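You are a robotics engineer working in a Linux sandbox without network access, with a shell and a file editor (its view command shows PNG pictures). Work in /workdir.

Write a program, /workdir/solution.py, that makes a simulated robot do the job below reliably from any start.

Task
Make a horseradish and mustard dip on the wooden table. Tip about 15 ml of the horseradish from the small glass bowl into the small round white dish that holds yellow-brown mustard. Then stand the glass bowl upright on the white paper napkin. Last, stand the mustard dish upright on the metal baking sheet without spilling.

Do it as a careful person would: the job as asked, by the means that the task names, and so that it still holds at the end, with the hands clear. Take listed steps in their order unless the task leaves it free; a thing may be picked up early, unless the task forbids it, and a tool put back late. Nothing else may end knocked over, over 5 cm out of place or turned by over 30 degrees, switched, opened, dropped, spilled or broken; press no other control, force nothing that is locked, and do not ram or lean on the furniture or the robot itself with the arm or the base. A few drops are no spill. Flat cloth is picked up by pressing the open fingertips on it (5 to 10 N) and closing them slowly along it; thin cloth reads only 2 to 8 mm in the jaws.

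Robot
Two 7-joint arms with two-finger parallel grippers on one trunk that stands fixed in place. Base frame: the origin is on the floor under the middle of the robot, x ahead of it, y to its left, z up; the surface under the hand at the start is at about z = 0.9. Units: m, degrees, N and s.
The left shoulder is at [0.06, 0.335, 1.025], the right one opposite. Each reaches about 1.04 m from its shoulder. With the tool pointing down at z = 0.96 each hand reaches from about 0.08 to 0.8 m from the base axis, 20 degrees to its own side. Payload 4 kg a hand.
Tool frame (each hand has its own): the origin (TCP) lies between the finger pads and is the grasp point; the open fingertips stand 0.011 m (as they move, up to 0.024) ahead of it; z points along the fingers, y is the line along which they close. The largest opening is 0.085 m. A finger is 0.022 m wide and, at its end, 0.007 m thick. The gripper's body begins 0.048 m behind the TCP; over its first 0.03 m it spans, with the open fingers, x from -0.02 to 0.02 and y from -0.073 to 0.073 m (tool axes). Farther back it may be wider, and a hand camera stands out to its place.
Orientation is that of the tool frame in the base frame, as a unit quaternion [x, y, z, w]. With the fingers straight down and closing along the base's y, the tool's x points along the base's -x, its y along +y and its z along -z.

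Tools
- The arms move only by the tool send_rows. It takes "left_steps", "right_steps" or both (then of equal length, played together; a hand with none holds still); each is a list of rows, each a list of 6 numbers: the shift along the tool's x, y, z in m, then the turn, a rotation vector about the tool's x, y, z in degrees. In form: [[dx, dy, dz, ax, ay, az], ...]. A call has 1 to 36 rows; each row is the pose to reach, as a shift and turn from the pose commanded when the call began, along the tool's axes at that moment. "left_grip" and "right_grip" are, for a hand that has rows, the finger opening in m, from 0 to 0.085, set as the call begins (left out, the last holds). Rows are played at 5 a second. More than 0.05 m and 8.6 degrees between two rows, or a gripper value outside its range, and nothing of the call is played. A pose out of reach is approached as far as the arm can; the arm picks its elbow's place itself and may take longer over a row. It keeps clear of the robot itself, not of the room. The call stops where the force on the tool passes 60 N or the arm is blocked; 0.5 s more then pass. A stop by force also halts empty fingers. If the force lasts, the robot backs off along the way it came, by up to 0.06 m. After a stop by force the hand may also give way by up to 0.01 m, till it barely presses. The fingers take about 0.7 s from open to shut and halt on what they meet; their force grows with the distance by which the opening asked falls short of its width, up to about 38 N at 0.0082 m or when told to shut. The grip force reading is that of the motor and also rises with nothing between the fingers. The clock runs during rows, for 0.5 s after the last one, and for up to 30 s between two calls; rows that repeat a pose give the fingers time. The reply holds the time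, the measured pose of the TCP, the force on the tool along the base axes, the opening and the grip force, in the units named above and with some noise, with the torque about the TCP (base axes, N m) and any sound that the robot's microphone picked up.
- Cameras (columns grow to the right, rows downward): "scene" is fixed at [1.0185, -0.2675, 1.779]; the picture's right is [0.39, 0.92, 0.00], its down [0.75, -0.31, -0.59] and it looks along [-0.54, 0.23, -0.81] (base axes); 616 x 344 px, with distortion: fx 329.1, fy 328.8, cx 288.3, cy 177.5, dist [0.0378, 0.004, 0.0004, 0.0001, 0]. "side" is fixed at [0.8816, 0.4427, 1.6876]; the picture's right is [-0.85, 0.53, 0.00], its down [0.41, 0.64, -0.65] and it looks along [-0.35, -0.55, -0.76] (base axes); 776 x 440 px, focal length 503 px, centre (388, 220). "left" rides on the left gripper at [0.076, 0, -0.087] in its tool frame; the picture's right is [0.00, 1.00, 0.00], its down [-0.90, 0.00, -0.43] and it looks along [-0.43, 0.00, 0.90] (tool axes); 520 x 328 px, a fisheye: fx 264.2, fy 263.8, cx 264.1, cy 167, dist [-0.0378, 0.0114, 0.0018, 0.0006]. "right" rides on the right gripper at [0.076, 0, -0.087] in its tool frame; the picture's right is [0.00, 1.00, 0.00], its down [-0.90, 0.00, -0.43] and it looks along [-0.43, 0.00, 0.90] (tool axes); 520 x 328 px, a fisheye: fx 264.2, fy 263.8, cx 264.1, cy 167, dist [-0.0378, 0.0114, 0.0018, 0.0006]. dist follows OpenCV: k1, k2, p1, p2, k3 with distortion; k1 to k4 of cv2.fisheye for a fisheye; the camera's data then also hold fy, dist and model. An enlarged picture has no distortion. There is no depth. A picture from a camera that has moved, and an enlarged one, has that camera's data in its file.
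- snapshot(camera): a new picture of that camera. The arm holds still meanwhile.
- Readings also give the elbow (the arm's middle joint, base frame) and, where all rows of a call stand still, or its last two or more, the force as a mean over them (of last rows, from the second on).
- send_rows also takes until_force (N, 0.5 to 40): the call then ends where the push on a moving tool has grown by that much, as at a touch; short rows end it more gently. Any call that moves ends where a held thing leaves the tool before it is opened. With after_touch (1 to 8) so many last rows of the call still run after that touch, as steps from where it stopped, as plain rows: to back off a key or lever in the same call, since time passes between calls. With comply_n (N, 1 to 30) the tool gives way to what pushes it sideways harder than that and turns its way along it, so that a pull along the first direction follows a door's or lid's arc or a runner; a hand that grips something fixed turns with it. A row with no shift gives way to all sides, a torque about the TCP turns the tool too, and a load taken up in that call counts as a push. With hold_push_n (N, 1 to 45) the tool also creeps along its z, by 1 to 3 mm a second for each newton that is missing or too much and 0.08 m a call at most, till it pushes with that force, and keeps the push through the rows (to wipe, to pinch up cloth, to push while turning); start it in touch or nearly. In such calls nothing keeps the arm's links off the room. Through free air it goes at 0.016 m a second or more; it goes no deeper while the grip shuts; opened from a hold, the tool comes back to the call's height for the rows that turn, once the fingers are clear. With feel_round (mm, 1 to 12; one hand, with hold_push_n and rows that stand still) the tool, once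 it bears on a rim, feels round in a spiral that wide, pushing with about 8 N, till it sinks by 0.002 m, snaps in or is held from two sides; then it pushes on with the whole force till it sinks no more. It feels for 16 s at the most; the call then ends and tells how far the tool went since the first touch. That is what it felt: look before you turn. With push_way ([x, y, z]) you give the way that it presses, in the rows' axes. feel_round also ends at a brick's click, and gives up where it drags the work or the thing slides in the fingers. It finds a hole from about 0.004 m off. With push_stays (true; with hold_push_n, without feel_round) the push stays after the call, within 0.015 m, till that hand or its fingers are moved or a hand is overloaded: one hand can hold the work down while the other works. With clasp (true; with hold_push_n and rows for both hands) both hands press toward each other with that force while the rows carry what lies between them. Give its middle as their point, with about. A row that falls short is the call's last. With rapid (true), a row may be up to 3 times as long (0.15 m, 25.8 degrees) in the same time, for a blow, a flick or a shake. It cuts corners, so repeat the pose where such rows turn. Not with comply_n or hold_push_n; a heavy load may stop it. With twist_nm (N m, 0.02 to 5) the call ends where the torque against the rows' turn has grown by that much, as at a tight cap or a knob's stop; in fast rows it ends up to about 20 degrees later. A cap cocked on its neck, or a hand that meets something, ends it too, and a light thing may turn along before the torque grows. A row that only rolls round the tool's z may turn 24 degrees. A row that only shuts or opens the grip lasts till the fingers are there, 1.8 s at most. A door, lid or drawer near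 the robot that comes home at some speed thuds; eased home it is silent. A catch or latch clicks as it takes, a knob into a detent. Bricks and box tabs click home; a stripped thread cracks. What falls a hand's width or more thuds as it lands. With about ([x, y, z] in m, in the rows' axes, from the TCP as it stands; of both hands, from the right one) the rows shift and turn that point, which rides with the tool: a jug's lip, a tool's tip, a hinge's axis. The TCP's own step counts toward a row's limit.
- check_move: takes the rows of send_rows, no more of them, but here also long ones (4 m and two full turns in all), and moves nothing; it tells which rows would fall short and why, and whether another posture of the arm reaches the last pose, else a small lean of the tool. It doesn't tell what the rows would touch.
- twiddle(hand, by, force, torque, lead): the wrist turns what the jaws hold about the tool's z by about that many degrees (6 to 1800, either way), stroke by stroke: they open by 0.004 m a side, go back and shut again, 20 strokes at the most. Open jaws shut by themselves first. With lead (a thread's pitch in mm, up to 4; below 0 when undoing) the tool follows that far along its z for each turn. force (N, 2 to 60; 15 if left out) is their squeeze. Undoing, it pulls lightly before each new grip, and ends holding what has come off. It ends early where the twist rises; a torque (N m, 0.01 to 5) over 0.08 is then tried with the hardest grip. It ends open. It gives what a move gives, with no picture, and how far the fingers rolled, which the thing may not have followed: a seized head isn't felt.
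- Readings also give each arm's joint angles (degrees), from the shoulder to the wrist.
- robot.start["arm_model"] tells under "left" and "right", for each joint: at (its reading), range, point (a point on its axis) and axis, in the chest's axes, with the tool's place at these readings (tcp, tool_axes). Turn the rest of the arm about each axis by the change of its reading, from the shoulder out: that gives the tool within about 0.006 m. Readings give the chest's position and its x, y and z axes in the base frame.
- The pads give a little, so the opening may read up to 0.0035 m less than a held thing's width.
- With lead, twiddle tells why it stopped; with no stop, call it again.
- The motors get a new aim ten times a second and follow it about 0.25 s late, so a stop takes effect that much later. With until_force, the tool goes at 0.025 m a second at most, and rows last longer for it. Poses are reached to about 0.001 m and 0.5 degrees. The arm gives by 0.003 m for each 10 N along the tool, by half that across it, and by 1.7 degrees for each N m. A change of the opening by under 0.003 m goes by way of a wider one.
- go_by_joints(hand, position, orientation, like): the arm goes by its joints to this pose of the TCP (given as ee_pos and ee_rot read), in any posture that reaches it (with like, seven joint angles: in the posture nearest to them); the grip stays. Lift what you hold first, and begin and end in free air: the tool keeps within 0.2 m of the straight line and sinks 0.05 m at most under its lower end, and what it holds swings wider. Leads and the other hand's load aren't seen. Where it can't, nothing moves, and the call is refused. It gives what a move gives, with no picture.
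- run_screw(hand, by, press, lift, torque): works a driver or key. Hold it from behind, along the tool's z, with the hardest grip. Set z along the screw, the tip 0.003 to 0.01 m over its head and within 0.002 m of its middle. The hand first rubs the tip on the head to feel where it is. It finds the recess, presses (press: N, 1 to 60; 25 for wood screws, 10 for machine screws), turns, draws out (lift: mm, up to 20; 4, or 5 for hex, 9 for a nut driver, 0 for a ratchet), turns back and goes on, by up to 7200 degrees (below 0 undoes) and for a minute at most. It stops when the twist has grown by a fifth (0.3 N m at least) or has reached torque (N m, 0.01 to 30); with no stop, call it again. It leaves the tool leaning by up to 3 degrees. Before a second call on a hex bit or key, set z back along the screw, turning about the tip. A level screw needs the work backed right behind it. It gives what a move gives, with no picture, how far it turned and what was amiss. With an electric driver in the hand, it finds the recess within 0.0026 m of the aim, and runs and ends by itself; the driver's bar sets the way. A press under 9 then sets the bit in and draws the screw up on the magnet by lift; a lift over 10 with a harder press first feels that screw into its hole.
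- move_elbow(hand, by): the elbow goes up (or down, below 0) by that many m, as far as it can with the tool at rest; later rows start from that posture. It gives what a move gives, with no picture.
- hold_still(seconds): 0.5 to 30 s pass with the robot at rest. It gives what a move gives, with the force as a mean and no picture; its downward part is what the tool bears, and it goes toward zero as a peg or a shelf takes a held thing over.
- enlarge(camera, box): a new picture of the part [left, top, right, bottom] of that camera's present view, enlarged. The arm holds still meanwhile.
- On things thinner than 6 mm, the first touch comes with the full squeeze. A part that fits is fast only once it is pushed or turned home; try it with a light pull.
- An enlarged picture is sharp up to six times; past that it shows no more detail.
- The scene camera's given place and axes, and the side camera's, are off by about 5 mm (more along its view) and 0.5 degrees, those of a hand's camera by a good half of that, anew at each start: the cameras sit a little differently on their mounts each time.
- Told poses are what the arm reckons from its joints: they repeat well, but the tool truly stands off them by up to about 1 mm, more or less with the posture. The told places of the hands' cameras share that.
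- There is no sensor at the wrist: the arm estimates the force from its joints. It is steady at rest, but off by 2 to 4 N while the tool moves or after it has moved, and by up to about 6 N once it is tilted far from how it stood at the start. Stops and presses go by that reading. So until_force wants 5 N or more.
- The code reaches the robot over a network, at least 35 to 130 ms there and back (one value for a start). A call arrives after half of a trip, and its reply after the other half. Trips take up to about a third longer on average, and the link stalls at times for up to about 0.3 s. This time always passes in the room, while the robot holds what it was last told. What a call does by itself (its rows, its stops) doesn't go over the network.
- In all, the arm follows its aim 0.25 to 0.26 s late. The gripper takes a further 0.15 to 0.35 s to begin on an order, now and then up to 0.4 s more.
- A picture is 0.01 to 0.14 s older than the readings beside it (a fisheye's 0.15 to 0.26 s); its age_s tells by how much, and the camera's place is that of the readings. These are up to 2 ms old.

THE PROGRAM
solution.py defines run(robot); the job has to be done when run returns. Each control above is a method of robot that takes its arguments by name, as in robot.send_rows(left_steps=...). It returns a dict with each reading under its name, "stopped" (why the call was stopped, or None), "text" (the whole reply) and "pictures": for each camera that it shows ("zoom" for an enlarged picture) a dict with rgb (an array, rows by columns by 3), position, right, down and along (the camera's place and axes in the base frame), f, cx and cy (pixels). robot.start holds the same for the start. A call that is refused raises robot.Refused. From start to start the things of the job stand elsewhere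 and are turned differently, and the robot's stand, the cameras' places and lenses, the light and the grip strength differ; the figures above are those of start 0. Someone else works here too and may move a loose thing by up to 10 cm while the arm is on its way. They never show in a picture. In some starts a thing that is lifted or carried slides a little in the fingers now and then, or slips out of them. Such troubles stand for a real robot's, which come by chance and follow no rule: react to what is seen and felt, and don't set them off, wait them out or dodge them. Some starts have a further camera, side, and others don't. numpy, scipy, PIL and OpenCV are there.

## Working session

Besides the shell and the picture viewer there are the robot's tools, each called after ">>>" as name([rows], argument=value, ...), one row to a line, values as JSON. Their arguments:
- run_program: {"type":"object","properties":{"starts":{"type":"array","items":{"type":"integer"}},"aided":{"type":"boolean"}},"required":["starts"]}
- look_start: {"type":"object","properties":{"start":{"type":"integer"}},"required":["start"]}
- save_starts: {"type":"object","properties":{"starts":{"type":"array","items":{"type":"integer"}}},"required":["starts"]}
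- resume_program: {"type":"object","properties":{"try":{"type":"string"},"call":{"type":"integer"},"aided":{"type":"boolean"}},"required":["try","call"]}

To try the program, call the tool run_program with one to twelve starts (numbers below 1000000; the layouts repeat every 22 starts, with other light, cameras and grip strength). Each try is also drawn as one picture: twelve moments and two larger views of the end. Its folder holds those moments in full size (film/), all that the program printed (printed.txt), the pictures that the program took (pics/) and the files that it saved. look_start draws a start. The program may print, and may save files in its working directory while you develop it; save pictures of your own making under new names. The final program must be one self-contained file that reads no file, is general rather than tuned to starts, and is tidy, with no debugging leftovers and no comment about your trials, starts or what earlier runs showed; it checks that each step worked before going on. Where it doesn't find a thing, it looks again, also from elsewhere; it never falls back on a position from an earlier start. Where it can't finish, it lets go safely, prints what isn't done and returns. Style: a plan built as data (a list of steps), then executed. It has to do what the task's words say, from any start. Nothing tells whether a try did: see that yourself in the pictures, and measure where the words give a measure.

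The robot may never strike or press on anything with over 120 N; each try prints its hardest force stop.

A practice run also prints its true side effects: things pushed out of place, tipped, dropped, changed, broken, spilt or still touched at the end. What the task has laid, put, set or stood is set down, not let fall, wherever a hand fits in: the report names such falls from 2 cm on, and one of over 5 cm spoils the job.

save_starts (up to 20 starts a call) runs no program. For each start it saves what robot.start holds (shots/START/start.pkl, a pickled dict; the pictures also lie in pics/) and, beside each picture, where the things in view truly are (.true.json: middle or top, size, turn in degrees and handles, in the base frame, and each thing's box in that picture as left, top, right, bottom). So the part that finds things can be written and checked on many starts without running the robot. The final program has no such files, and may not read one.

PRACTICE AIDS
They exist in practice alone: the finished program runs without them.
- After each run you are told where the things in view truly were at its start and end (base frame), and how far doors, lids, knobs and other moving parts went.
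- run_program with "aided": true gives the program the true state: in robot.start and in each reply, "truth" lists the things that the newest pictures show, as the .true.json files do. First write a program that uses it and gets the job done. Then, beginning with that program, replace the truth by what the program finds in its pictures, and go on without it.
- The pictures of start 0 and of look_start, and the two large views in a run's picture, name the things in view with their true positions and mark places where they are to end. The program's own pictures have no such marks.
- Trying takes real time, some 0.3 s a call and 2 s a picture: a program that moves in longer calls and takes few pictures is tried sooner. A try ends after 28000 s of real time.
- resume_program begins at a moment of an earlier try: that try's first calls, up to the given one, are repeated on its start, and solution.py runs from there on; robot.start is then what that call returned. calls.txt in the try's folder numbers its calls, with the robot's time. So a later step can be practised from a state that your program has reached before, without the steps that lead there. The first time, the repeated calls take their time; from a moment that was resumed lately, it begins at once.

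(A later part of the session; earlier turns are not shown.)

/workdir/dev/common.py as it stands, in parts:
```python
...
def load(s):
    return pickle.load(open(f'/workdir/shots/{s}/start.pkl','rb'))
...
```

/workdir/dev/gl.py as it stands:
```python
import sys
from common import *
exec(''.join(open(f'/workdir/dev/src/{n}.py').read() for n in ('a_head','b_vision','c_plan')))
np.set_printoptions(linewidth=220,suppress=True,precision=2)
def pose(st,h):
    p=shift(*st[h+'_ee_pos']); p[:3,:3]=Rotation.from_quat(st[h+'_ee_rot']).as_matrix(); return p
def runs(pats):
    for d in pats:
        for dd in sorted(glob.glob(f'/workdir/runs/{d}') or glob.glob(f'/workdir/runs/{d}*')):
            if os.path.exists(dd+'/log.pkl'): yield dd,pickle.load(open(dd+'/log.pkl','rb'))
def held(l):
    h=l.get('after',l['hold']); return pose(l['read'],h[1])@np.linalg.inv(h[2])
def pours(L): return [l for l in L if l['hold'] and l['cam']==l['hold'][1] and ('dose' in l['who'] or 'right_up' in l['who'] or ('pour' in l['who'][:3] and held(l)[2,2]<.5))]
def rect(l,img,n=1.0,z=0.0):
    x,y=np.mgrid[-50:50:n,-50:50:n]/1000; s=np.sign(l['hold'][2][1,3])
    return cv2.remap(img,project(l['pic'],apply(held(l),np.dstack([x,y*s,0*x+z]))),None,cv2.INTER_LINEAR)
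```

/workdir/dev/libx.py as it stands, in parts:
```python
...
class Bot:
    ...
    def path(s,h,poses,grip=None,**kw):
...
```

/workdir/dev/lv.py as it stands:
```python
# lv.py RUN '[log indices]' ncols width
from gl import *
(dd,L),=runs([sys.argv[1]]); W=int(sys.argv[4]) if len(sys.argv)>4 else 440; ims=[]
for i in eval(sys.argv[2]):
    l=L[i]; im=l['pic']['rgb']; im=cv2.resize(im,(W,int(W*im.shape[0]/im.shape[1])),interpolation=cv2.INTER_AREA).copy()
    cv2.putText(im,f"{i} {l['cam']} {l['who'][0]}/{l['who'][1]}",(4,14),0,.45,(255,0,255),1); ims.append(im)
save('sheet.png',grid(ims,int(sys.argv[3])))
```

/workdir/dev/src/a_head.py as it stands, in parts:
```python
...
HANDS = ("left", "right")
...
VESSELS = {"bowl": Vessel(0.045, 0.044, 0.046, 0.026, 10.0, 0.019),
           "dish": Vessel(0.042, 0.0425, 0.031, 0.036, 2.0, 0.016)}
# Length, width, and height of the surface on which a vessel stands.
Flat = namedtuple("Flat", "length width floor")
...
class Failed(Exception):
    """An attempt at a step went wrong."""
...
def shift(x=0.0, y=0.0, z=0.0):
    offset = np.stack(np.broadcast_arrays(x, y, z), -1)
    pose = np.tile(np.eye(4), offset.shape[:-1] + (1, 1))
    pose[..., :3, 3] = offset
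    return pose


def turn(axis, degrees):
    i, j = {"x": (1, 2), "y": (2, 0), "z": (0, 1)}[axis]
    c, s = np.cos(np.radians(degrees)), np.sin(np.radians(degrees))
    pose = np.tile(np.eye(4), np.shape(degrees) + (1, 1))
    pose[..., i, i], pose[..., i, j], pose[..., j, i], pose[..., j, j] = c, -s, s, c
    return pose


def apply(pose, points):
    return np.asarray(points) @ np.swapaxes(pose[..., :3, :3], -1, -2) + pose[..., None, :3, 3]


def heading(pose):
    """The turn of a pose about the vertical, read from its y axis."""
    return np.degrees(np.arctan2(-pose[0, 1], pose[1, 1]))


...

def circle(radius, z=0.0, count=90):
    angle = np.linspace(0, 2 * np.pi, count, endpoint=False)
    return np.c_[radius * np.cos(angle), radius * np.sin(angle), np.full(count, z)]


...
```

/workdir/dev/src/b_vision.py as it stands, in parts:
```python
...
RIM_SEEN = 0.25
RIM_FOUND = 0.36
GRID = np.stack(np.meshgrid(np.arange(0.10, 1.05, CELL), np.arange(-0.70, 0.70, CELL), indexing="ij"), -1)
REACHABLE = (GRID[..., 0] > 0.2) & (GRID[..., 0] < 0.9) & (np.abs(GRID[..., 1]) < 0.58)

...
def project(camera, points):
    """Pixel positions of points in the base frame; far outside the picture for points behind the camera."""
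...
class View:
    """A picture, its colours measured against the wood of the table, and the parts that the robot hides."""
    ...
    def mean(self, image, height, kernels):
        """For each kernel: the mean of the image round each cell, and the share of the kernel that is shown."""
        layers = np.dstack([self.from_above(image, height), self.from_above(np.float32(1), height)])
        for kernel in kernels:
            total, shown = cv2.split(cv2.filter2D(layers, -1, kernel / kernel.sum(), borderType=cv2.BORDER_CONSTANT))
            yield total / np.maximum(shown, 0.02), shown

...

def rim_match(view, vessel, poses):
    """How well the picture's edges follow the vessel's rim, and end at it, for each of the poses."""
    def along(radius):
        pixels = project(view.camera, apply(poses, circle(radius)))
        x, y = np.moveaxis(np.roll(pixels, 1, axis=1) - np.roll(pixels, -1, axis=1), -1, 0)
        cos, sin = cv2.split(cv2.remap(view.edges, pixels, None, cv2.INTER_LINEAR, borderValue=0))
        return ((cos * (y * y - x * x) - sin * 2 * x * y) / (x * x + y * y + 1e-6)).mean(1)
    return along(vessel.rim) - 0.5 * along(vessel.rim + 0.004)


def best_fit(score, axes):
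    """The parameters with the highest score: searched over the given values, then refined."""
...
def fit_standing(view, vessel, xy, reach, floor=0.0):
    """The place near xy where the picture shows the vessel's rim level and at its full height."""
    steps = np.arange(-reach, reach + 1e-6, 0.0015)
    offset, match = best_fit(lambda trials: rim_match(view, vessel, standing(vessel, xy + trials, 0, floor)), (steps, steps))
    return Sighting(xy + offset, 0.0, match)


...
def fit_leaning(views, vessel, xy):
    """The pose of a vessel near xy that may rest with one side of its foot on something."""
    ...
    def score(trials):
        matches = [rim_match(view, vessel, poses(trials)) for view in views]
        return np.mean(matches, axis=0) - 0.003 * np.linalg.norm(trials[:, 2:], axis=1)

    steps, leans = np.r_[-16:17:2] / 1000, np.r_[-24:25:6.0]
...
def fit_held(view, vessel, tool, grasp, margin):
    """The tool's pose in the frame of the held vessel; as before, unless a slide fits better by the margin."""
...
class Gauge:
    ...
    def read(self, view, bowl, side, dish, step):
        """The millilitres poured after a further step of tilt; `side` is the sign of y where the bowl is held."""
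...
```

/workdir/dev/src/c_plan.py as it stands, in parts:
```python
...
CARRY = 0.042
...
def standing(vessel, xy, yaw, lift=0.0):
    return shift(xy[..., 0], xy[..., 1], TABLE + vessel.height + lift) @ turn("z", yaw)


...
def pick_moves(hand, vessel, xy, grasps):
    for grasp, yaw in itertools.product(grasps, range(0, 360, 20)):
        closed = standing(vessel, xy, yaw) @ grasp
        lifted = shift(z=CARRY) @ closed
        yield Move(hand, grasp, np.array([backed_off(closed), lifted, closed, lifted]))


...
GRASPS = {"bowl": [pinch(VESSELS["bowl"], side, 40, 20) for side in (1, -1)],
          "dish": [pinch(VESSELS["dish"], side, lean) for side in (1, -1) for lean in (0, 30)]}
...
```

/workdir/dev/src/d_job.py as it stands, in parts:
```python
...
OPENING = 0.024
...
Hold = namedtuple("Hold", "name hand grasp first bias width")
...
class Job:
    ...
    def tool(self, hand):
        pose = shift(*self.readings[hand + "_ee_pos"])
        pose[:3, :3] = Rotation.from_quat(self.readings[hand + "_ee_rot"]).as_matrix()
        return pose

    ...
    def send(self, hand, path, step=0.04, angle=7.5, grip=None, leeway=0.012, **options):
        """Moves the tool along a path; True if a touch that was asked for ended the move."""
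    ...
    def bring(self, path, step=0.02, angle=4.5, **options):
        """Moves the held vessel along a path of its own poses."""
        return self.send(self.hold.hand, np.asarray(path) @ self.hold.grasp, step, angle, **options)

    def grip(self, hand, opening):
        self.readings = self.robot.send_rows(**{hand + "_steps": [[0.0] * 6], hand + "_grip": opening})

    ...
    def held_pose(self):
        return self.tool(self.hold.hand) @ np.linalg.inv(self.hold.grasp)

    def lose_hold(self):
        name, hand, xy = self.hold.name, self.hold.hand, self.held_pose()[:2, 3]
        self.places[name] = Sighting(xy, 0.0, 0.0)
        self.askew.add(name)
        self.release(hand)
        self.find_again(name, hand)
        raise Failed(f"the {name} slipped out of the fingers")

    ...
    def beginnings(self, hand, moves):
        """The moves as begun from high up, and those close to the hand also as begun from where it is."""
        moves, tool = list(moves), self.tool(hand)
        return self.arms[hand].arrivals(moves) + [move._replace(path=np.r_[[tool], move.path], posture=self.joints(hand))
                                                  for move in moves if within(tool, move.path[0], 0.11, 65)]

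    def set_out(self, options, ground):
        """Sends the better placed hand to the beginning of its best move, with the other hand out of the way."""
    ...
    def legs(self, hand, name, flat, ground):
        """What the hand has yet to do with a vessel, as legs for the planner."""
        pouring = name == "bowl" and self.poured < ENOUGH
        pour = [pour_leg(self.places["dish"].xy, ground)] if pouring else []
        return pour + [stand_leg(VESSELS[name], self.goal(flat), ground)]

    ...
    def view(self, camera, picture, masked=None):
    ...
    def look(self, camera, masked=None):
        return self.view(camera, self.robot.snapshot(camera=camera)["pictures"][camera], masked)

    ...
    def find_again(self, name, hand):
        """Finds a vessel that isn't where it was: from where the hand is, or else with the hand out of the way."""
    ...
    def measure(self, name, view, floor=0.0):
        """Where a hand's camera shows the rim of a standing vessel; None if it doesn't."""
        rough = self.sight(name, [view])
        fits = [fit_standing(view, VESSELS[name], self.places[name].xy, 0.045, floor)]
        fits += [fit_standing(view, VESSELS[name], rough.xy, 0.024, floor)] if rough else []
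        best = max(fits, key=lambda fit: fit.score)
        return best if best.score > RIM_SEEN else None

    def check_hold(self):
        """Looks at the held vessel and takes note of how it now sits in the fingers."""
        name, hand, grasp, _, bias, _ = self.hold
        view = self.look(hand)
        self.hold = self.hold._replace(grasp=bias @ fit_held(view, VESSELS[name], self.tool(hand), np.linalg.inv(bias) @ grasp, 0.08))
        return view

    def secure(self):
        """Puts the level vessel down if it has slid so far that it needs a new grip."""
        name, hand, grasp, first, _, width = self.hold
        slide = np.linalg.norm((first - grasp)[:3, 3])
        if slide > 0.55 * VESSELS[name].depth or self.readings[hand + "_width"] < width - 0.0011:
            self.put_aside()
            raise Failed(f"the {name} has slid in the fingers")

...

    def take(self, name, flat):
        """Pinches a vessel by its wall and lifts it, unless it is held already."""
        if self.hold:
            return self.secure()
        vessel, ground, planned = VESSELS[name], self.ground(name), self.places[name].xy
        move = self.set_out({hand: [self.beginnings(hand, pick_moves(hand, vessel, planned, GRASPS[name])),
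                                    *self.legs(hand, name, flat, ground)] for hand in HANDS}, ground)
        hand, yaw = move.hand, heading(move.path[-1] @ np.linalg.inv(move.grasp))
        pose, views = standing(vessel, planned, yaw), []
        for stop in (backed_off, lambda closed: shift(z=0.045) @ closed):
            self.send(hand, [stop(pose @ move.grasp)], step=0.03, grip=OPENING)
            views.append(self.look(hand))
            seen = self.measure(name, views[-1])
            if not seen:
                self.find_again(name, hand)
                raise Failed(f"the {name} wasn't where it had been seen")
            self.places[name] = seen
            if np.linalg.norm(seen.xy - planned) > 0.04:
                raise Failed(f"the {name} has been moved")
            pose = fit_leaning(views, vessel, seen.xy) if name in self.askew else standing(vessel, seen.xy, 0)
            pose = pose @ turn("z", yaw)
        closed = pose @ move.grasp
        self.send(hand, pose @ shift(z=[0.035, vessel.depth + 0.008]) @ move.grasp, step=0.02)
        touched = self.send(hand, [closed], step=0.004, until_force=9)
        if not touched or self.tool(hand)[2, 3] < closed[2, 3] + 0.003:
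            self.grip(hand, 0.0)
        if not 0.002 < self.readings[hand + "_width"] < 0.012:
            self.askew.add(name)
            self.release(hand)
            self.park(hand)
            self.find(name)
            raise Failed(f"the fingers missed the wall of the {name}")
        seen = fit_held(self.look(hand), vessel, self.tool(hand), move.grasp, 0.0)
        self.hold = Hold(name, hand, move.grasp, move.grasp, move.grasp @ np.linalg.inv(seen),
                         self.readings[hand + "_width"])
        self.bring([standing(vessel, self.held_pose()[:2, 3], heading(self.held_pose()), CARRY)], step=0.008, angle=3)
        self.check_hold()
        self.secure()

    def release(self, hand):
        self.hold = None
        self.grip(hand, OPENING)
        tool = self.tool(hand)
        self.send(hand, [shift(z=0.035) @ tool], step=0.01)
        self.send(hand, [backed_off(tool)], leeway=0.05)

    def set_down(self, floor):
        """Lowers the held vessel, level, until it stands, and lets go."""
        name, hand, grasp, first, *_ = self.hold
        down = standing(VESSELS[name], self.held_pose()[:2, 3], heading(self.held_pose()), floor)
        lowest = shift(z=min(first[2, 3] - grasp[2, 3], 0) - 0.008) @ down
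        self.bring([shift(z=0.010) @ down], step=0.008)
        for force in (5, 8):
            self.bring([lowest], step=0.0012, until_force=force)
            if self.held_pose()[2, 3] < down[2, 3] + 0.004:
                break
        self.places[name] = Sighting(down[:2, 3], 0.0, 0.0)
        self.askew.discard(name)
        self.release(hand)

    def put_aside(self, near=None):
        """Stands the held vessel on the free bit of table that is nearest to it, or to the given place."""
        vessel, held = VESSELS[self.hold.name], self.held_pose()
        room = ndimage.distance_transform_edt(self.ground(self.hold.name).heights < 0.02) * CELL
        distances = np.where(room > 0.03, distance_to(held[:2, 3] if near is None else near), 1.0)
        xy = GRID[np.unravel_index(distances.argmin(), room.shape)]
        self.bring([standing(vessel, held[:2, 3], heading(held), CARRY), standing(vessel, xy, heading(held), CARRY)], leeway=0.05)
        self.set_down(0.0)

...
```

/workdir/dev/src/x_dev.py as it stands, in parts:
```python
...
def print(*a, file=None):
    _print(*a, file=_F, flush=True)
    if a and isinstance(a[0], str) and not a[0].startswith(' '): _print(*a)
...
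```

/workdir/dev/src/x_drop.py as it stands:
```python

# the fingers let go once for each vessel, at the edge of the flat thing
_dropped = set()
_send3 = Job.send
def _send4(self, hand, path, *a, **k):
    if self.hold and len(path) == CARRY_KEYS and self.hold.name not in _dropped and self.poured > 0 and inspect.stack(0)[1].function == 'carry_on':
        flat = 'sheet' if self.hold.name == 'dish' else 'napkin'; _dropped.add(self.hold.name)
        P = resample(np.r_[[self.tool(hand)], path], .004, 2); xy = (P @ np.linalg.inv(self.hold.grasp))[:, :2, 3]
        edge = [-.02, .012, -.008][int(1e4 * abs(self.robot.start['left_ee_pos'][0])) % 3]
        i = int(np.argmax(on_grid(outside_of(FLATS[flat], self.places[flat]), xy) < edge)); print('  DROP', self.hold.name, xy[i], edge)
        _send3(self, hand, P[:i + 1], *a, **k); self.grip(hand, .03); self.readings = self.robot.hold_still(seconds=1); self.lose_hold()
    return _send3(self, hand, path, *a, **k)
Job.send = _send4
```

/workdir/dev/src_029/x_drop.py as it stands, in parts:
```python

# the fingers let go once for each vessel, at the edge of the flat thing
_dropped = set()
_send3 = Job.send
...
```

```bash
cd /workdir; for s in 2 15 1; do echo == $s; grep -A50 "DROP dish" runs/031_start$s/dev.txt | cut -c1-170; done; cat > dev/t7.py <<'E'
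import sys,pickle,time; sys.path.insert(0,'/workdir')
exec(''.join(open('/workdir/dev/src/'+f).read() for f in ('a_head.py','b_vision.py','c_plan.py','d_job.py')))
np.set_printoptions(precision=3,suppress=True,linewidth=200)
for r in sys.argv[1:]:
    L=pickle.load(open(f'/workdir/runs/{r}/log.pkl','rb'))
    for i,e in list(enumerate(L))[-22:]:
        print(r,i,e['cam'],e['who'][:2],round(e['read']['time_s']),e['truth'].get('dish') and (e['truth']['dish']['centre'],e['truth']['dish']['tilt']), e['cam'] in HANDS and e['read'][e['cam']+'_width'])
E
python dev/t7.py 031_start2 031_start15
```

```text
== 2
  DROP dish [ 0.472  -0.1687] -0.02
   spoon t178 [0.678, -0.228, 0.954]
  t178 sight_rim dish xy [ 0.4728 -0.1821] yaw 0 score 0.74 err [-3. -2.] (0.3s)
stand the mustard dish on the baking sheet: the dish slipped out of the fingers
  t178 rank cost [2.8, 1.95] n 33 (0.9s)
  t178 travel right side -1 [-15.9, 19.5, -42.5, 82.7, 11.2, 82.6, -2.2] (0.0s)
   spoon t181 [0.681, -0.23, 0.951]
  t181 sight dish x1 None (0.1s)
  t181 measure dish xy [ 0.4744 -0.1835] yaw 0 score 0.73 err [-2. -3.] (0.1s)
   spoon t183 [0.683, -0.228, 0.954]
  t183 sight dish x1 None (0.1s)
  t183 measure dish xy [ 0.4752 -0.1827] yaw 0 score 0.60 err [-1. -3.] (0.1s)
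   guarded True dz 0.0050 [-0.1, -0.3, 0.7]
  t200 travel right side 0 [-92.8, 19.1, -55.9, 78.1, -8.2, 98.6, 106.5] (0.0s)
  t200 sight dish x2 None (0.1s)
  t200 rank cost [1.61, 0.7] n 40 (0.0s)
  t205 travel right side 0 [-46.2, 14.4, -75.4, 77.0, 10.8, 89.7, 18.0] (0.0s)
   spoon t205 [0.708, -0.223, 0.955]
  t205 sight_rim dish xy [ 0.4784 -0.1852] yaw 0 score 0.74 err [-1. -4.] (0.3s)
stand the mustard dish on the baking sheet: the fingers missed the wall of the dish
  t205 rank cost [2.77, 2.7] n 35 (0.9s)
  t209 travel right side -1 [-13.1, 18.5, -55.6, 73.2, 17.4, 95.7, 0.9] (0.0s)
   spoon t211 [0.713, -0.226, 0.95]
  t211 sight dish x1 None (0.1s)
  t211 measure dish xy [ 0.4777 -0.1841] yaw 0 score 0.74 err [-1. -3.] (0.1s)
   spoon t213 [0.715, -0.222, 0.955]
  t213 sight dish x1 None (0.1s)
  t213 measure dish xy [ 0.4782 -0.1834] yaw 0 score 0.56 err [-1. -2.] (0.1s)
   guarded True dz 0.0041 [1.4, -0.9, 3.1]
  t229 travel right side 0 [-93.9, 20.0, -58.5, 78.1, -7.2, 98.4, 105.4] (0.0s)
  t229 sight dish x2 None (0.1s)
  t229 rank cost [1.68, 0.7] n 40 (0.0s)
  t235 travel right side 0 [-45.7, 14.7, -75.4, 76.8, 11.4, 89.5, 18.1] (0.0s)
   spoon t235 [0.724, -0.224, 0.95]
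  t235 sight_rim dish xy [ 0.4802 -0.1856] yaw 0 score 0.73 err [ 0. -5.] (0.3s)
stand the mustard dish on the baking sheet: the fingers missed the wall of the dish
  t235 rank cost [2.68, 2.7] n 34 (0.9s)
  t242 travel right side 0 [-93.8, 20.1, -58.8, 77.9, -6.7, 98.4, 105.1] (0.0s)
  t248 travel left side -1 [19.8, 33.5, -31.8, 53.4, -1.8, 73.5, 36.1] (0.0s)
  t250 sight dish x1 None (0.1s)
  t250 measure dish xy [ 0.477  -0.1803] yaw 0 score 0.75 err [-3.  1.] (0.1s)
  t252 sight dish x1 None (0.1s)
  t252 measure dish xy [ 0.4733 -0.1758] yaw 0 score 0.50 err [-7.  5.] (0.1s)
   guarded False dz -0.0002 [1.7, 0.6, 1.1]
   [63] hold t261 w0.0089 dish 0.73 change [ 0. -0.  0.] 0 deg, tilt 0 true 15  true-believed [ 2. -4. 12.]
  t261 rank cost [1.57] n 5 (0.0s)
  t265 carry_on None joints [68.0, 41.5, 13.5, 65.7, 10.9, 49.2, -45.1] off [ 0. -0. -0.  0.  0. -0.  0.] (0.1s)
   [64] hold t265 w0.0089 dish 0.73 change [-5. -3.  3.] 0 deg, tilt 0 true 15  true-believed [6. 0. 9.]
  t265 sight sheet x1 xy [ 0.56  -0.276] yaw 0 score 0.77 err [-2.  0.] (1.3s)
   guarded True dz 0.0066 [-0.3, 1.3, 1.7]
  t276 set_down  (0.1s)
== 15
  DROP dish [ 0.4363 -0.1104] -0.02
   spoon t192 [0.624, -0.181, 0.95]
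  t192 sight_rim dish xy [ 0.4513 -0.1256] yaw 0 score 0.65 err [ 1. -4.] (0.3s)
stand the mustard dish on the baking sheet: the dish slipped out of the fingers
  t192 rank cost [3.99, 3.14] n 26 (0.9s)
  t192 travel right side -1 [42.4, 23.3, -24.1, 85.4, 38.4, 83.9, -108.6] (0.0s)
   spoon t196 [0.628, -0.18, 0.951]
  t196 sight dish x1 None (0.1s)
  t196 measure dish xy [ 0.4526 -0.1243] yaw 0 score 0.83 err [ 3. -0.] (0.1s)
  t198 sight dish x1 None (0.1s)
  t198 measure dish xy [ 0.4537 -0.1248] yaw 0 score 0.58 err [4. 0.] (0.1s)
   guarded True dz 0.0045 [-3.1, -1.7, 5.3]
  t216 travel right side 0 [-93.4, 19.4, -57.5, 78.2, -7.5, 98.3, 105.7] (0.0s)
  t216 sight dish x2 None (0.1s)
  t216 rank cost [0.88, 0.71] n 44 (0.0s)
  t222 travel right side 0 [-37.3, 14.1, -76.8, 77.5, 12.3, 89.2, 8.2] (0.0s)
   spoon t222 [0.657, -0.175, 0.955]
  t222 sight_rim dish xy [ 0.4572 -0.1264] yaw 0 score 0.73 err [2. 3.] (0.3s)
stand the mustard dish on the baking sheet: the fingers missed the wall of the dish
  t222 rank cost [4.1, 3.98] n 19 (0.8s)
  t226 travel right side -1 [-1.1, 19.4, -51.9, 71.2, 17.1, 96.5, -6.9] (0.0s)
   spoon t228 [0.662, -0.174, 0.955]
  t228 sight dish x1 None (0.1s)
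  t228 measure dish xy [ 0.4568 -0.1276] yaw 0 score 0.73 err [2. 1.] (0.1s)
   spoon t230 [0.664, -0.175, 0.952]
  t230 sight dish x1 None (0.1s)
  t230 measure dish xy [ 0.4575 -0.1277] yaw 0 score 0.54 err [2. 1.] (0.2s)
   guarded False dz -0.0006 [-2.2, 1.2, 0.0]
   spoon t237 [0.67, -0.176, 0.95]
   spoon t239 [0.673, -0.172, 0.954]
   [59] hold t239 w0.0060 dish 0.73 change [0. 0. 0.] 0 deg, tilt 0 true 2  true-believed [1. 0. 0.]
  t239 rank cost [2.74] n 11 (0.0s)
  t244 carry_on None joints [-4.7, 19.8, -31.6, 98.3, 13.0, 66.4, -49.5] off [-0. -0. -0.  0.  0. -0. -0.] (0.1s)
   spoon t244 [0.676, -0.173, 0.951]
   [60] hold t244 w0.0060 dish 0.73 change [0. 0. 0.] 0 deg, tilt 0 true 2  true-believed [ 0.  0. -0.]
  t244 sight sheet x1 None (1.3s)
   spoon t244 [0.678, -0.171, 0.955]
  t244 sight sheet x2 xy [ 0.524 -0.224] yaw 0 score 0.95 err [-4.  1.] (2.5s)
   guarded True dz 0.0088 [-0.9, 1.6, -1.2]
  t257 set_down  (0.0s)
   spoon t257 [0.689, -0.172, 0.95]
  t257 sight dish x1 None (0.1s)
  t257 measure dish xy [ 0.4316 -0.248 ] yaw 0 score 0.60 err [ 5. -0.] (0.1s)
  t257 sight sheet x1 None (1.2s)
  t257 sight sheet x2 xy [ 0.528 -0.224] yaw 0 score 0.91 err [-1.  1.] (2.5s)
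  t271 travel right side 0 [-93.6, 19.6, -57.5, 78.2, -7.6, 98.4, 105.8] (0.0s)
== 1
  DROP dish [ 0.4603 -0.1318] 0.012
   spoon t181 [0.674, -0.226, 0.955]
  t181 sight_rim dish xy [ 0.4499 -0.1256] yaw 0 score 0.71 err [-0.  1.] (0.3s)
stand the mustard dish on the baking sheet: the dish slipped out of the fingers
  t181 rank cost [4.64, 5.03] n 22 (0.9s)
  t181 travel left side 1 [8.1, 34.6, -37.7, 72.0, -9.2, 71.0, 80.9] (0.0s)
  t184 sight dish x1 None (0.1s)
  t184 measure dish xy [ 0.4495 -0.1215] yaw 0 score 0.67 err [-1.  5.] (0.1s)
  t187 sight dish x1 None (0.1s)
  t187 measure dish xy [ 0.449  -0.1234] yaw 0 score 0.52 err [-1.  4.] (0.1s)
   guarded False dz -0.0002 [0.7, 1.5, 1.7]
   spoon t193 [0.675, -0.229, 0.949]
   spoon t195 [0.676, -0.226, 0.955]
   [53] hold t195 w0.0063 dish 0.71 change [-0.  0.  0.] 0 deg, tilt 0 true 15  true-believed [-11.  -0.   1.]
  t195 rank cost [4.28] n 5 (0.0s)
  t199 carry_on None joints [39.2, 51.6, -27.0, 49.6, -3.3, 63.4, 58.2] off [ 0.  0. -0. -0.  0.  0. -0.] (0.1s)
   [54] hold t199 w0.0063 dish 0.71 change [0. 0. 0.] 0 deg, tilt 0 true 15  true-believed [-10.  -0.   2.]
  t199 sight sheet x1 None (1.3s)
  t199 sight sheet x2 xy [ 0.552 -0.276] yaw 0 score 0.92 err [-4.  1.] (2.5s)
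   guarded True dz 0.0138 [-1.0, 0.2, 2.4]
   guarded True dz 0.0133 [-0.6, 0.1, 1.5]
  t213 set_down  (0.0s)
   spoon t213 [0.682, -0.228, 0.951]
  t213 sight dish x1 None (0.1s)
  t213 measure dish xy [ 0.4574 -0.3165] yaw 0 score 0.90 err [-2.  2.] (0.1s)
   spoon t213 [0.683, -0.225, 0.956]
  t213 sight sheet x1 xy [ 0.552 -0.272] yaw 0 score 0.82 err [-5.  5.] (1.3s)
  t223 travel left side 0 [-93.3, 19.4, -57.0, 78.2, -7.8, 98.3, 106.2] (0.0s)
031_start2 45 right ['take', 'stand'] 158 ([0.374, -0.083, 0.915], 0) 0.024
031_start2 46 right ['take', 'stand'] 159 ([0.374, -0.083, 0.915], 0) 0.024
031_start2 47 right ['take', 'stand'] 165 ([0.374, -0.085, 0.916], 1) 0.0065
031_start2 48 right ['check_hold', '_ch'] 167 ([0.374, -0.085, 0.959], 1) 0.0065
031_start2 49 right ['find_again', 'lose_hold'] 178 ([0.476, -0.18, 0.927], 15) 0.024
031_start2 50 right ['take', 'stand'] 181 ([0.476, -0.18, 0.927], 15) 0.024
031_start2 51 right ['take', 'stand'] 183 ([0.476, -0.18, 0.927], 15) 0.024
031_start2 52 scene ['look_round', 'find'] 200 ([0.478, -0.181, 0.927], 15) False
031_start2 53 side ['look_round', 'find'] 200 ([0.478, -0.181, 0.927], 15) False
031_start2 54 right ['find', 'take'] 205 ([0.479, -0.181, 0.927], 15) 0.024
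031_start2 55 right ['take', 'stand'] 211 ([0.479, -0.181, 0.926], 14) 0.024
031_start2 56 right ['take', 'stand'] 213 ([0.479, -0.181, 0.926], 14) 0.024
031_start2 57 scene ['look_round', 'find'] 229 ([0.48, -0.181, 0.926], 14) False
031_start2 58 side ['look_round', 'find'] 229 ([0.48, -0.181, 0.926], 14) False
031_start2 59 right ['find', 'take'] 235 ([0.48, -0.181, 0.926], 14) 0.024
031_start2 60 left ['take', 'stand'] 250 ([0.48, -0.181, 0.926], 14) 0.0245
031_start2 61 left ['take', 'stand'] 252 ([0.48, -0.181, 0.926], 14) 0.0245
031_start2 62 left ['take', 'stand'] 258 ([0.48, -0.177, 0.929], 16) 0.0089
031_start2 63 left ['check_hold', '_ch'] 261 ([0.481, -0.177, 0.97], 15) 0.0089
031_start2 64 left ['check_hold', '_ch'] 265 ([0.467, -0.277, 0.969], 15) 0.0089
031_start2 65 left ['stand', 'carry_out'] 276 ([0.465, -0.276, 0.919], 0) 0.024
031_start2 66 left ['stand', 'carry_out'] 276 ([0.465, -0.276, 0.919], 0) 0.024
031_start15 45 right ['find_room', 'carry_out'] 159 ([0.492, 0.079, 0.915], 0) 0.0241
031_start15 46 right ['take', 'stand'] 171 ([0.492, 0.079, 0.915], 0) 0.0241
031_start15 47 right ['take', 'stand'] 173 ([0.492, 0.079, 0.915], 0) 0.0241
031_start15 48 right ['take', 'stand'] 178 ([0.501, 0.08, 0.918], 4) 0.0064
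031_start15 49 right ['check_hold', '_ch'] 181 ([0.5, 0.081, 0.961], 4) 0.0064
031_start15 50 right ['find_again', 'lose_hold'] 192 ([0.45, -0.122, 0.928], 18) 0.0241
031_start15 51 right ['take', 'stand'] 196 ([0.45, -0.124, 0.927], 17) 0.0241
031_start15 52 right ['take', 'stand'] 198 ([0.45, -0.125, 0.927], 17) 0.0241
031_start15 53 scene ['look_round', 'find'] 216 ([0.455, -0.128, 0.927], 15) False
031_start15 54 side ['look_round', 'find'] 216 ([0.455, -0.128, 0.927], 15) False
031_start15 55 right ['find', 'take'] 222 ([0.455, -0.129, 0.927], 15) 0.0241
031_start15 56 right ['take', 'stand'] 228 ([0.455, -0.129, 0.927], 15) 0.0241
031_start15 57 right ['take', 'stand'] 230 ([0.455, -0.129, 0.927], 15) 0.0241
031_start15 58 right ['take', 'stand'] 237 ([0.456, -0.127, 0.927], 15) 0.006
031_start15 59 right ['check_hold', '_ch'] 239 ([0.457, -0.132, 0.958], 2) 0.006
031_start15 60 right ['check_hold', '_ch'] 244 ([0.427, -0.248, 0.958], 2) 0.006
031_start15 61 scene ['look_round', 'recheck'] 244 ([0.427, -0.247, 0.958], 2) False
031_start15 62 side ['look_round', 'recheck'] 244 ([0.427, -0.247, 0.958], 2) False
031_start15 63 right ['stand', 'carry_out'] 257 ([0.427, -0.248, 0.919], 0) 0.0241
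031_start15 64 right ['stand', 'carry_out'] 257 ([0.427, -0.248, 0.919], 0) 0.0241
031_start15 65 scene ['look_round', 'recheck'] 257 ([0.427, -0.248, 0.919], 0) False
031_start15 66 side ['look_round', 'recheck'] 257 ([0.427, -0.248, 0.919], 0) False
```

```bash
cd /workdir/dev; cat > t8.py <<'E'
import sys,pickle,time; sys.path.insert(0,'/workdir')
exec(''.join(open('/workdir/dev/src/'+f).read() for f in ('a_head.py','b_vision.py','c_plan.py','d_job.py')))
np.set_printoptions(precision=3,suppress=True,linewidth=200)
V=VESSELS['dish']
for r,sets in (('031_start2',[(50,),(50,51),(49,50,51),(55,),(55,56),(54,55,56),(60,),(60,61),(59,60,61)]),('031_start15',[(51,),(51,52),(50,51,52),(56,),(56,57),(55,56,57)]),('031_start1',None),('029_start2',None),('029_start7',None),('029_start9',None)):
    L=pickle.load(open(f'/workdir/runs/{r}/log.pkl','rb'))
    if sets is None:
        i=[i for i,e in enumerate(L) if e['who'][0]=='take' and not e['hold']][-3]; sets=[(i,),(i,i+1),(i-1,i,i+1)]
    for s in sets:
        vs=[View(L[i]['pic']) for i in s]; T=L[s[-1]]['truth']['dish']; c=np.array(T['centre'])
        xy=fit_standing(vs[-1],V,c[:2],.02).xy; t=time.time(); P=fit_leaning(vs,V,xy); t=time.time()-t
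        print(r,s,'true tilt',T['tilt'],'fit',round(np.degrees(np.arccos(P[2,2]))),'dir',P[:2,2],'centre err',(1000*(apply(P,[[0,0,-.0155]])[0]-c)).round(),np.round([rim_match(v,V,P[None])[0] for v in vs],2),round(t,1))
E
python t8.py
```

```text
031_start2 (50,) true tilt 15 fit 2 dir [ 0.035 -0.002] centre err [-3. -3. -8.] [0.79] 0.7
031_start2 (50, 51) true tilt 15 fit 1 dir [0.01  0.009] centre err [-2. -2. -9.] [0.73 0.64] 0.9
031_start2 (49, 50, 51) true tilt 15 fit 1 dir [0.015 0.011] centre err [-2. -2. -9.] [0.71 0.75 0.61] 1.5
031_start2 (55,) true tilt 14 fit 1 dir [0.02  0.013] centre err [-2. -3. -8.] [0.79] 0.5
031_start2 (55, 56) true tilt 14 fit 1 dir [0.017 0.012] centre err [-2. -2. -8.] [0.76 0.62] 1.0
031_start2 (54, 55, 56) true tilt 14 fit 1 dir [0.013 0.008] centre err [-1. -2. -8.] [0.69 0.77 0.61] 1.4
031_start2 (60,) true tilt 14 fit 0 dir [-0.003  0.008] centre err [-3.  1. -8.] [0.77] 0.6
031_start2 (60, 61) true tilt 14 fit 0 dir [ 0. -0.] centre err [-3.  1. -8.] [0.77 0.47] 0.9
031_start2 (59, 60, 61) true tilt 14 fit 0 dir [ 0.    -0.001] centre err [-3.  1. -8.] [0.39 0.76 0.45] 1.3
031_start15 (51,) true tilt 17 fit 1 dir [ 0.016 -0.01 ] centre err [ 3.  0. -9.] [0.87] 0.4
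031_start15 (51, 52) true tilt 17 fit 4 dir [ 0.058 -0.032] centre err [ 3.  2. -7.] [0.86 0.75] 0.9
031_start15 (50, 51, 52) true tilt 17 fit 3 dir [0.049 0.   ] centre err [ 3.  1. -8.] [0.67 0.85 0.72] 1.3
031_start15 (56,) true tilt 15 fit 2 dir [0.043 0.003] centre err [ 1.  2. -8.] [0.8] 0.4
031_start15 (56, 57) true tilt 15 fit 17 dir [ 0.013 -0.296] centre err [1. 2. 0.] [0.76 0.66] 0.8
031_start15 (55, 56, 57) true tilt 15 fit 1 dir [0.02  0.011] centre err [ 2.  2. -9.] [0.73 0.77 0.61] 1.1
031_start1 (50,) true tilt 26 fit 7 dir [0.027 0.115] centre err [-1.  4. -5.] [0.93] 0.3
031_start1 (50, 51) true tilt 26 fit 8 dir [-0.064  0.116] centre err [-0.  3. -5.] [0.92 0.68] 0.9
031_start1 (49, 50, 51) true tilt 26 fit 8 dir [-0.075  0.107] centre err [-0.  3. -5.] [0.81 0.92 0.66] 1.1
029_start2 (64,) true tilt 15 fit 0 dir [-0.    -0.001] centre err [-3.  0. -9.] [0.82] 0.5
029_start2 (64, 65) true tilt 15 fit 3 dir [ 0.007 -0.047] centre err [-4.  1. -8.] [0.82 0.52] 0.8
029_start2 (63, 64, 65) true tilt 15 fit 2 dir [ 0.011 -0.033] centre err [-4.  0. -8.] [0.54 0.81 0.5 ] 1.2
029_start7 (75,) true tilt 17 fit 8 dir [-0.136 -0.009] centre err [ 2.  0. -6.] [0.8] 0.4
029_start7 (75, 76) true tilt 17 fit 6 dir [-0.11   0.011] centre err [ 0.  0. -7.] [0.77 0.6 ] 0.7
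029_start7 (74, 75, 76) true tilt 17 fit 6 dir [-0.102  0.02 ] centre err [ 0.  0. -7.] [0.69 0.77 0.59] 1.1
029_start9 (52,) true tilt 22 fit 7 dir [ 0.009 -0.13 ] centre err [-2. -0. -3.] [0.89] 0.4
029_start9 (52, 53) true tilt 22 fit 8 dir [ 0.037 -0.126] centre err [-2. -0. -3.] [0.88 0.6 ] 0.7
029_start9 (51, 52, 53) true tilt 22 fit 8 dir [-0.007 -0.144] centre err [-2. -0. -2.] [0.43 0.89 0.59] 1.2
```

```bash
cd /workdir/dev; python lv.py 031_start2 '[50,51,60,61]' 2 520
```

```text
(no output)
```

View /workdir/view/sheet.png

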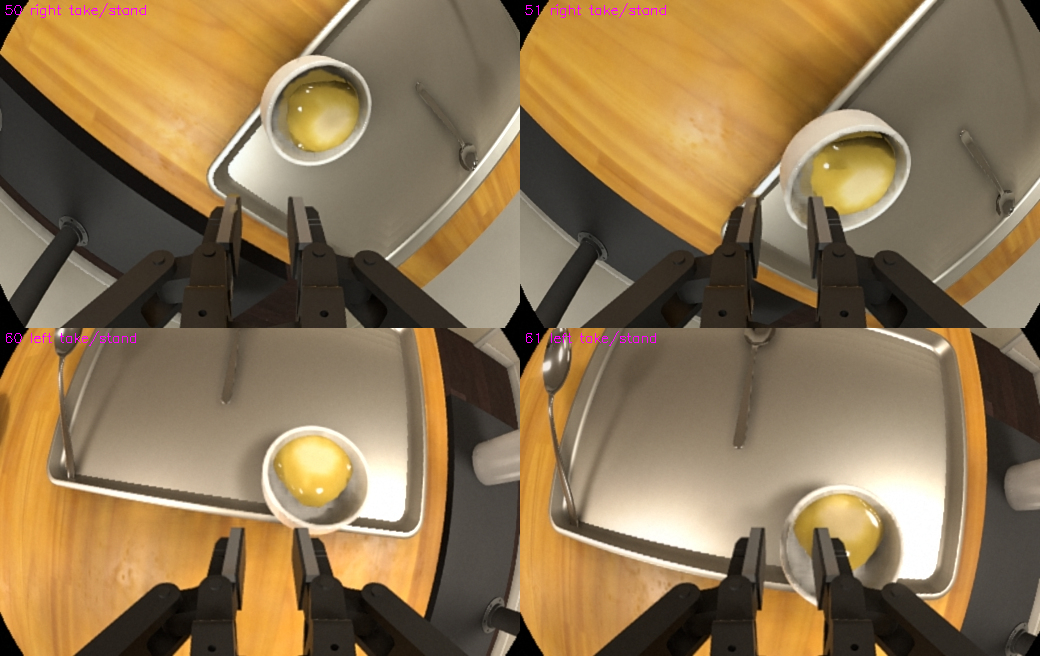

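```bash
cd /workdir/dev; cat > t9.py <<'E'
import sys,pickle,time; sys.path.insert(0,'/workdir')
exec(''.join(open('/workdir/dev/src/'+f).read() for f in ('a_head.py','b_vision.py','c_plan.py','d_job.py')))
np.set_printoptions(precision=3,suppress=True,linewidth=200)
V=VESSELS['dish']
def along(view,poses,radius,z=0):
    pixels = project(view.camera, apply(poses, circle(radius,z,48)))
    x, y = np.moveaxis(np.roll(pixels, 1, axis=1) - np.roll(pixels, -1, axis=1), -1, 0)
    cos, sin = cv2.split(cv2.remap(view.edges, pixels, None, cv2.INTER_LINEAR, borderValue=0))
    return ((cos * (y * y - x * x) - sin * 2 * x * y) / (x * x + y * y + 1e-6)).mean(1)
def fl(views,vessel,xy,m,pen):
    def poses(trials):
        lean = Rotation.from_rotvec(np.c_[trials[:, 2:], np.zeros(len(trials))], degrees=True)
        lift = vessel.foot * np.sin(lean.magnitude()) - vessel.height * (1 - np.cos(lean.magnitude()))
        result = standing(vessel, xy + trials[:, :2], 0, lift + 0.002)
        result[:, :3, :3] = lean.as_matrix()
        return result
    def score(trials):
        return np.mean([m(v,poses(trials)) for v in views], axis=0) - pen * np.linalg.norm(trials[:, 2:], axis=1)
    steps, leans = np.r_[-16:17:2] / 1000, np.r_[-24:25:6.0]
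    return poses(best_fit(score, (steps, steps, leans, leans))[0][None])[0]
M={'old0':(lambda v,p:along(v,p,.0425)-.5*along(v,p,.0465),0),
   'inner':(lambda v,p:along(v,p,.039),0.001),
   'two':(lambda v,p:(along(v,p,.0422)+along(v,p,.039))/2,0.001),
   'two38':(lambda v,p:(along(v,p,.0422)+along(v,p,.038))/2,0.001),
   'two-':(lambda v,p:(along(v,p,.0422)+along(v,p,.039)-along(v,p,.035)-along(v,p,.0462))/2,0.001)}
for r,sets in (('031_start2',[(45,46),(50,51),(55,56),(60,61)]),('031_start15',[(46,47),(51,52),(56,57)]),('031_start1',None),('029_start2',None),('029_start7',None),('029_start9',None),('025_start4',None),('025_start20',None),('025_start34',None)):
    L=pickle.load(open(f'/workdir/runs/{r}/log.pkl','rb'))
    if sets is None:
        i=[i for i,e in enumerate(L) if e['who'][0]=='take' and not e['hold']][-3]; sets=[(i,i+1)]
    for s in sets:
        vs=[View(L[i]['pic']) for i in s]; T=L[s[-1]]['truth']['dish']; c=np.array(T['centre'])
        xy=fit_standing(vs[-1],V,c[:2],.02).xy; out=[]
        for k,(m,pen) in M.items():
            P=fl(vs,V,xy,m,pen); out.append('%s %2d e%2.0f'%(k,round(np.degrees(np.arccos(P[2,2]))),1000*np.linalg.norm(apply(P,[[0,0,-.0155]])[0]-c)))
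        print(r,s,'true',T['tilt'],' | '.join(out))
E
python t9.py
```

```text
031_start2 (45, 46) true 0 old0  0 e 3 | inner  5 e 6 | two  0 e 4 | two38  0 e 3 | two-  0 e 4
031_start2 (50, 51) true 15 old0  1 e 9 | inner 11 e 5 | two 13 e 3 | two38 13 e 3 | two- 15 e 3
031_start2 (55, 56) true 14 old0  1 e 8 | inner 11 e 5 | two 15 e 3 | two38 13 e 3 | two- 15 e 3
031_start2 (60, 61) true 14 old0  1 e 8 | inner 13 e 2 | two 12 e 3 | two38 11 e 4 | two- 10 e 4
031_start15 (46, 47) true 0 old0  1 e 4 | inner 14 e11 | two  3 e 5 | two38  0 e 4 | two-  2 e 4
031_start15 (51, 52) true 17 old0  5 e 8 | inner 14 e 3 | two 19 e 4 | two38 17 e 4 | two-  6 e 7
031_start15 (56, 57) true 15 old0 18 e 3 | inner 13 e 2 | two 16 e 2 | two38 14 e 3 | two- 14 e 3
031_start1 (50, 51) true 26 old0  8 e 6 | inner 19 e 5 | two 11 e 6 | two38 11 e 6 | two-  9 e 6
029_start2 (64, 65) true 15 old0  3 e 9 | inner 12 e 5 | two 13 e 4 | two38 13 e 4 | two- 14 e 4
029_start7 (75, 76) true 17 old0  7 e 6 | inner 13 e 3 | two 16 e 2 | two38 17 e 1 | two- 18 e 0
029_start9 (52, 53) true 22 old0  8 e 4 | inner 25 e 7 | two  9 e 4 | two38 10 e 4 | two- 14 e 2
025_start4 (42, 43) true 0 old0  0 e 3 | inner  6 e 7 | two  0 e 3 | two38  0 e 4 | two-  0 e 4
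025_start20 (54, 55) true 0 old0  0 e 4 | inner  6 e 8 | two  0 e 5 | two38  0 e 4 | two-  0 e 5
025_start34 (45, 46) true 0 old0  0 e 3 | inner 10 e 9 | two  0 e 3 | two38  0 e 3 | two-  0 e 3
```

```bash
cd /workdir/dev; python - <<'E'
def sub(f,a,b):
    s=open('src/'+f).read(); assert s.count(a)==1,(f,a,s.count(a)); open('src/'+f,'w').write(s.replace(a,b))
sub('b_vision.py','''def rim_match(view, vessel, poses):
    """How well the picture's edges follow the vessel's rim, and end at it, for each of the poses."""
    def along(radius):
        pixels = project(view.camera, apply(poses, circle(radius)))
        x, y = np.moveaxis(np.roll(pixels, 1, axis=1) - np.roll(pixels, -1, axis=1), -1, 0)
        cos, sin = cv2.split(cv2.remap(view.edges, pixels, None, cv2.INTER_LINEAR, borderValue=0))
        return ((cos * (y * y - x * x) - sin * 2 * x * y) / (x * x + y * y + 1e-6)).mean(1)
    return along(vessel.rim) - 0.5 * along(vessel.rim + 0.004)
''','''def circle_match(view, radius, poses, count=90):
    """How well the picture's edges follow a circle, for each of its poses."""
    pixels = project(view.camera, apply(poses, circle(radius, count)))
    x, y = np.moveaxis(np.roll(pixels, 1, axis=1) - np.roll(pixels, -1, axis=1), -1, 0)
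    cos, sin = cv2.split(cv2.remap(view.edges, pixels, None, cv2.INTER_LINEAR, borderValue=0))
    return ((cos * (y * y - x * x) - sin * 2 * x * y) / (x * x + y * y + 1e-6)).mean(1)


def rim_match(view, vessel, poses):
    """How well the picture's edges follow the vessel's rim, and end at it, for each of the poses."""
    return circle_match(view, vessel.rim, poses) - 0.5 * circle_match(view, vessel.rim + WALL, poses)
''')
sub('b_vision.py','''        matches = [rim_match(view, vessel, poses(trials)) for view in views]
        return np.mean(matches, axis=0) - 0.003 * np.linalg.norm(trials[:, 2:], axis=1)
''','''        rims = poses(trials)
        matches = [circle_match(view, radius, rims, 48) for view in views for radius in (vessel.rim, vessel.rim - WALL)]
        return np.mean(matches, axis=0) - 0.001 * np.linalg.norm(trials[:, 2:], axis=1)
''')
sub('a_head.py','''def circle(radius, z=0.0, count=90):
    angle = np.linspace(0, 2 * np.pi, count, endpoint=False)
    return np.c_[radius * np.cos(angle), radius * np.sin(angle), np.full(count, z)]''','''def circle(radius, count=90):
    angle = np.linspace(0, 2 * np.pi, count, endpoint=False)
    return np.c_[radius * np.cos(angle), radius * np.sin(angle), np.zeros(count)]''')
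sub('a_head.py','''# Length, width''','''WALL = 0.004
# Length, width''')
s=open('src/d_job.py').read()
a=s.index("    def take(self, name, flat):"); b=s.index("    def release(self, hand):")
s=s[:a]+'''    def take(self, name, flat):
        """Pinches a vessel by its wall and lifts it, unless it is held already."""
        if not self.hold:
            ground, xy = self.ground(name), self.places[name].xy
            options = {hand: [self.beginnings(hand, pick_moves(hand, VESSELS[name], xy, GRASPS[name])),
                              *self.legs(hand, name, flat, ground)] for hand in HANDS}
            move = self.set_out(options, ground)
            self.close_on(name, move, self.approach(name, move))
            self.bring([self.levelled(CARRY)], step=0.008, angle=3)
            self.check_hold()
        self.secure()

    def approach(self, name, move):
        """Brings the open fingers over the vessel's wall, looking on the way; gives the vessel's pose."""
        vessel, planned, views = VESSELS[name], self.places[name].xy, []
        yaw = heading(move.path[-1] @ np.linalg.inv(move.grasp))
        pose = standing(vessel, planned, yaw)
        for stop in (backed_off, lambda closed: shift(z=0.045) @ closed):
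            self.send(move.hand, [stop(pose @ move.grasp)], step=0.03, grip=OPENING)
            views.append(self.look(move.hand))
            seen = self.measure(name, views[-1])
            if not seen:
                self.find_again(name, move.hand)
                raise Failed(f"the {name} wasn't where it had been seen")
            self.places[name] = seen
            if np.linalg.norm(seen.xy - planned) > 0.04:
                raise Failed(f"the {name} has been moved")
            pose = fit_leaning(views, vessel, seen.xy) if name in self.askew else standing(vessel, seen.xy, 0)
            pose = pose @ turn("z", yaw)
        return pose

    def close_on(self, name, move, pose):
        """Lowers the fingers on either side of the wall and shuts them, if they got deep enough."""
        vessel, hand, closed = VESSELS[name], move.hand, pose @ move.grasp
        self.send(hand, pose @ shift(z=[0.035, vessel.depth + 0.008]) @ move.grasp, step=0.02)
        touched = self.send(hand, [closed], step=0.004, until_force=9)
        short = max(self.tool(hand)[2, 3] - closed[2, 3], 0.0) if touched else 0.0
        if short < 0.45 * vessel.depth:
            self.grip(hand, 0.0)
        width, grasp = self.readings[hand + "_width"], shift(z=short) @ move.grasp
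        if not 0.002 < width < 0.012:
            self.askew.add(name)
            self.release(hand)
            self.find_again(name, hand)
            raise Failed(f"the fingers missed the wall of the {name}")
        seen = fit_held(self.look(hand), vessel, self.tool(hand), grasp, 0.0)
        self.hold = Hold(name, hand, grasp, grasp, grasp @ np.linalg.inv(seen), width)

'''+s[b:]
open('src/d_job.py','w').write(s)
sub('d_job.py','''    def lose_hold(self):''','''    def levelled(self, lift):
        """The held vessel's pose where it is, but level and at this height over the table."""
        held = self.held_pose()
        return standing(VESSELS[self.hold.name], held[:2, 3], heading(held), lift)

    def lose_hold(self):''')
sub('d_job.py','''        down = standing(VESSELS[name], self.held_pose()[:2, 3], heading(self.held_pose()), floor)
''','''        down = self.levelled(floor)
''')
sub('d_job.py','''        self.bring([standing(vessel, held[:2, 3], heading(held), CARRY), standing(vessel, xy, heading(held), CARRY)], leeway=0.05)
''','''        self.bring([self.levelled(CARRY), standing(vessel, xy, heading(held), CARRY)], leeway=0.05)
''')
E
grep -n "circle(" src/[a-d]*.py; cat > t8.py <<'E'
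import sys,pickle,time,glob; sys.path.insert(0,'/workdir')
exec(''.join(open('/workdir/dev/src/'+f).read() for f in ('a_head.py','b_vision.py','c_plan.py','d_job.py')))
for r in sorted(glob.glob('/workdir/runs/0[23][1589]_*'))[-17:]:
    L=pickle.load(open(f'{r}/log.pkl','rb')); out=[]
    for i,e in enumerate(L[:-2]):
        if all(L[j]['who'][0]=='take' and not L[j]['hold'] for j in (i,i+1,i+2)) and (i==0 or L[i-1]['who'][0]!='take'):
            tcp=np.array(L[i+1]['read'][e['cam']+'_ee_pos'][:2]); T=L[i+1]['truth']
            if 'bowl' not in T or np.linalg.norm(tcp-T['bowl']['centre'][:2])>.06: continue
            V=VESSELS['bowl']; c=np.array(T['bowl']['centre']); vs=[View(L[j]['pic']) for j in (i,i+1)]
            P=fit_leaning(vs,V,fit_standing(vs[-1],V,c[:2],.02).xy); out.append((T['bowl']['tilt'],round(np.degrees(np.arccos(P[2,2]))),round(1000*np.linalg.norm(apply(P,[[0,0,-.023]])[0]-c))))
    print(r[-12:],out)
E
python t8.py
```

```text
src/a_head.py:63:def circle(radius, count=90):
src/b_vision.py:57:                cv2.circle(self.shown, tuple(map(int, pixel)), int(camera["f"] * radius / distance), 0, -1)
src/b_vision.py:163:    pixels = project(view.camera, apply(poses, circle(radius, count)))
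src/b_vision.py:250:    MOUTH = np.array([circle(radius) for radius in 0.036 * np.sqrt(np.linspace(0.02, 1, 30))])
/025_start16 [(0, 1, 4), (0, 1, 5)]
/025_start20 [(0, 7, 6)]
/025_start34 [(0, 1, 3)]
s/025_start4 [(0, 9, 6)]
s/028_start1 [(0, 3, 5)]
/028_start12 [(0, 3, 5)]
/028_start13 [(0, 1, 3)]
/028_start14 [(0, 1, 3), (0, 2, 4)]
/028_start16 [(0, 2, 5)]
s/028_start4 [(0, 6, 6)]
/029_start15 [(0, 6, 5)]
s/029_start2 [(0, 0, 3), (0, 1, 6)]
s/029_start7 [(0, 6, 5), (0, 5, 5), (0, 5, 5), (0, 5, 5), (2, 5, 7)]
s/029_start9 [(0, 2, 5), (1, 3, 5)]
s/031_start1 [(0, 0, 4), (0, 0, 5)]
/031_start15 [(0, 1, 3), (0, 2, 3)]
s/031_start2 [(0, 0, 3), (0, 0, 4)]
```

```bash
cd /workdir/dev; python - <<'E'
def sub(f,a,b):
    s=open('src/'+f).read(); assert s.count(a)==1,(f,a,s.count(a)); open('src/'+f,'w').write(s.replace(a,b))
sub('b_vision.py','''    return poses(best_fit(score, (steps, steps, leans, leans))[0][None])[0]
''','''    best, _ = best_fit(score, (steps, steps, leans, leans))
    return poses(best[None])[0] if np.linalg.norm(best[2:]) > LEAN_SEEN else standing(vessel, xy, 0)
''')
sub('b_vision.py','RIM_FOUND = 0.36\n','RIM_FOUND = 0.36\nLEAN_SEEN = 9.5\n')
E
cd ..; dev/mk.sh x_dev.py x_drop.py; python -m pyflakes solution.py 2>&1 | head
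```

```text
built
python3.13: No module named pyflakes
```

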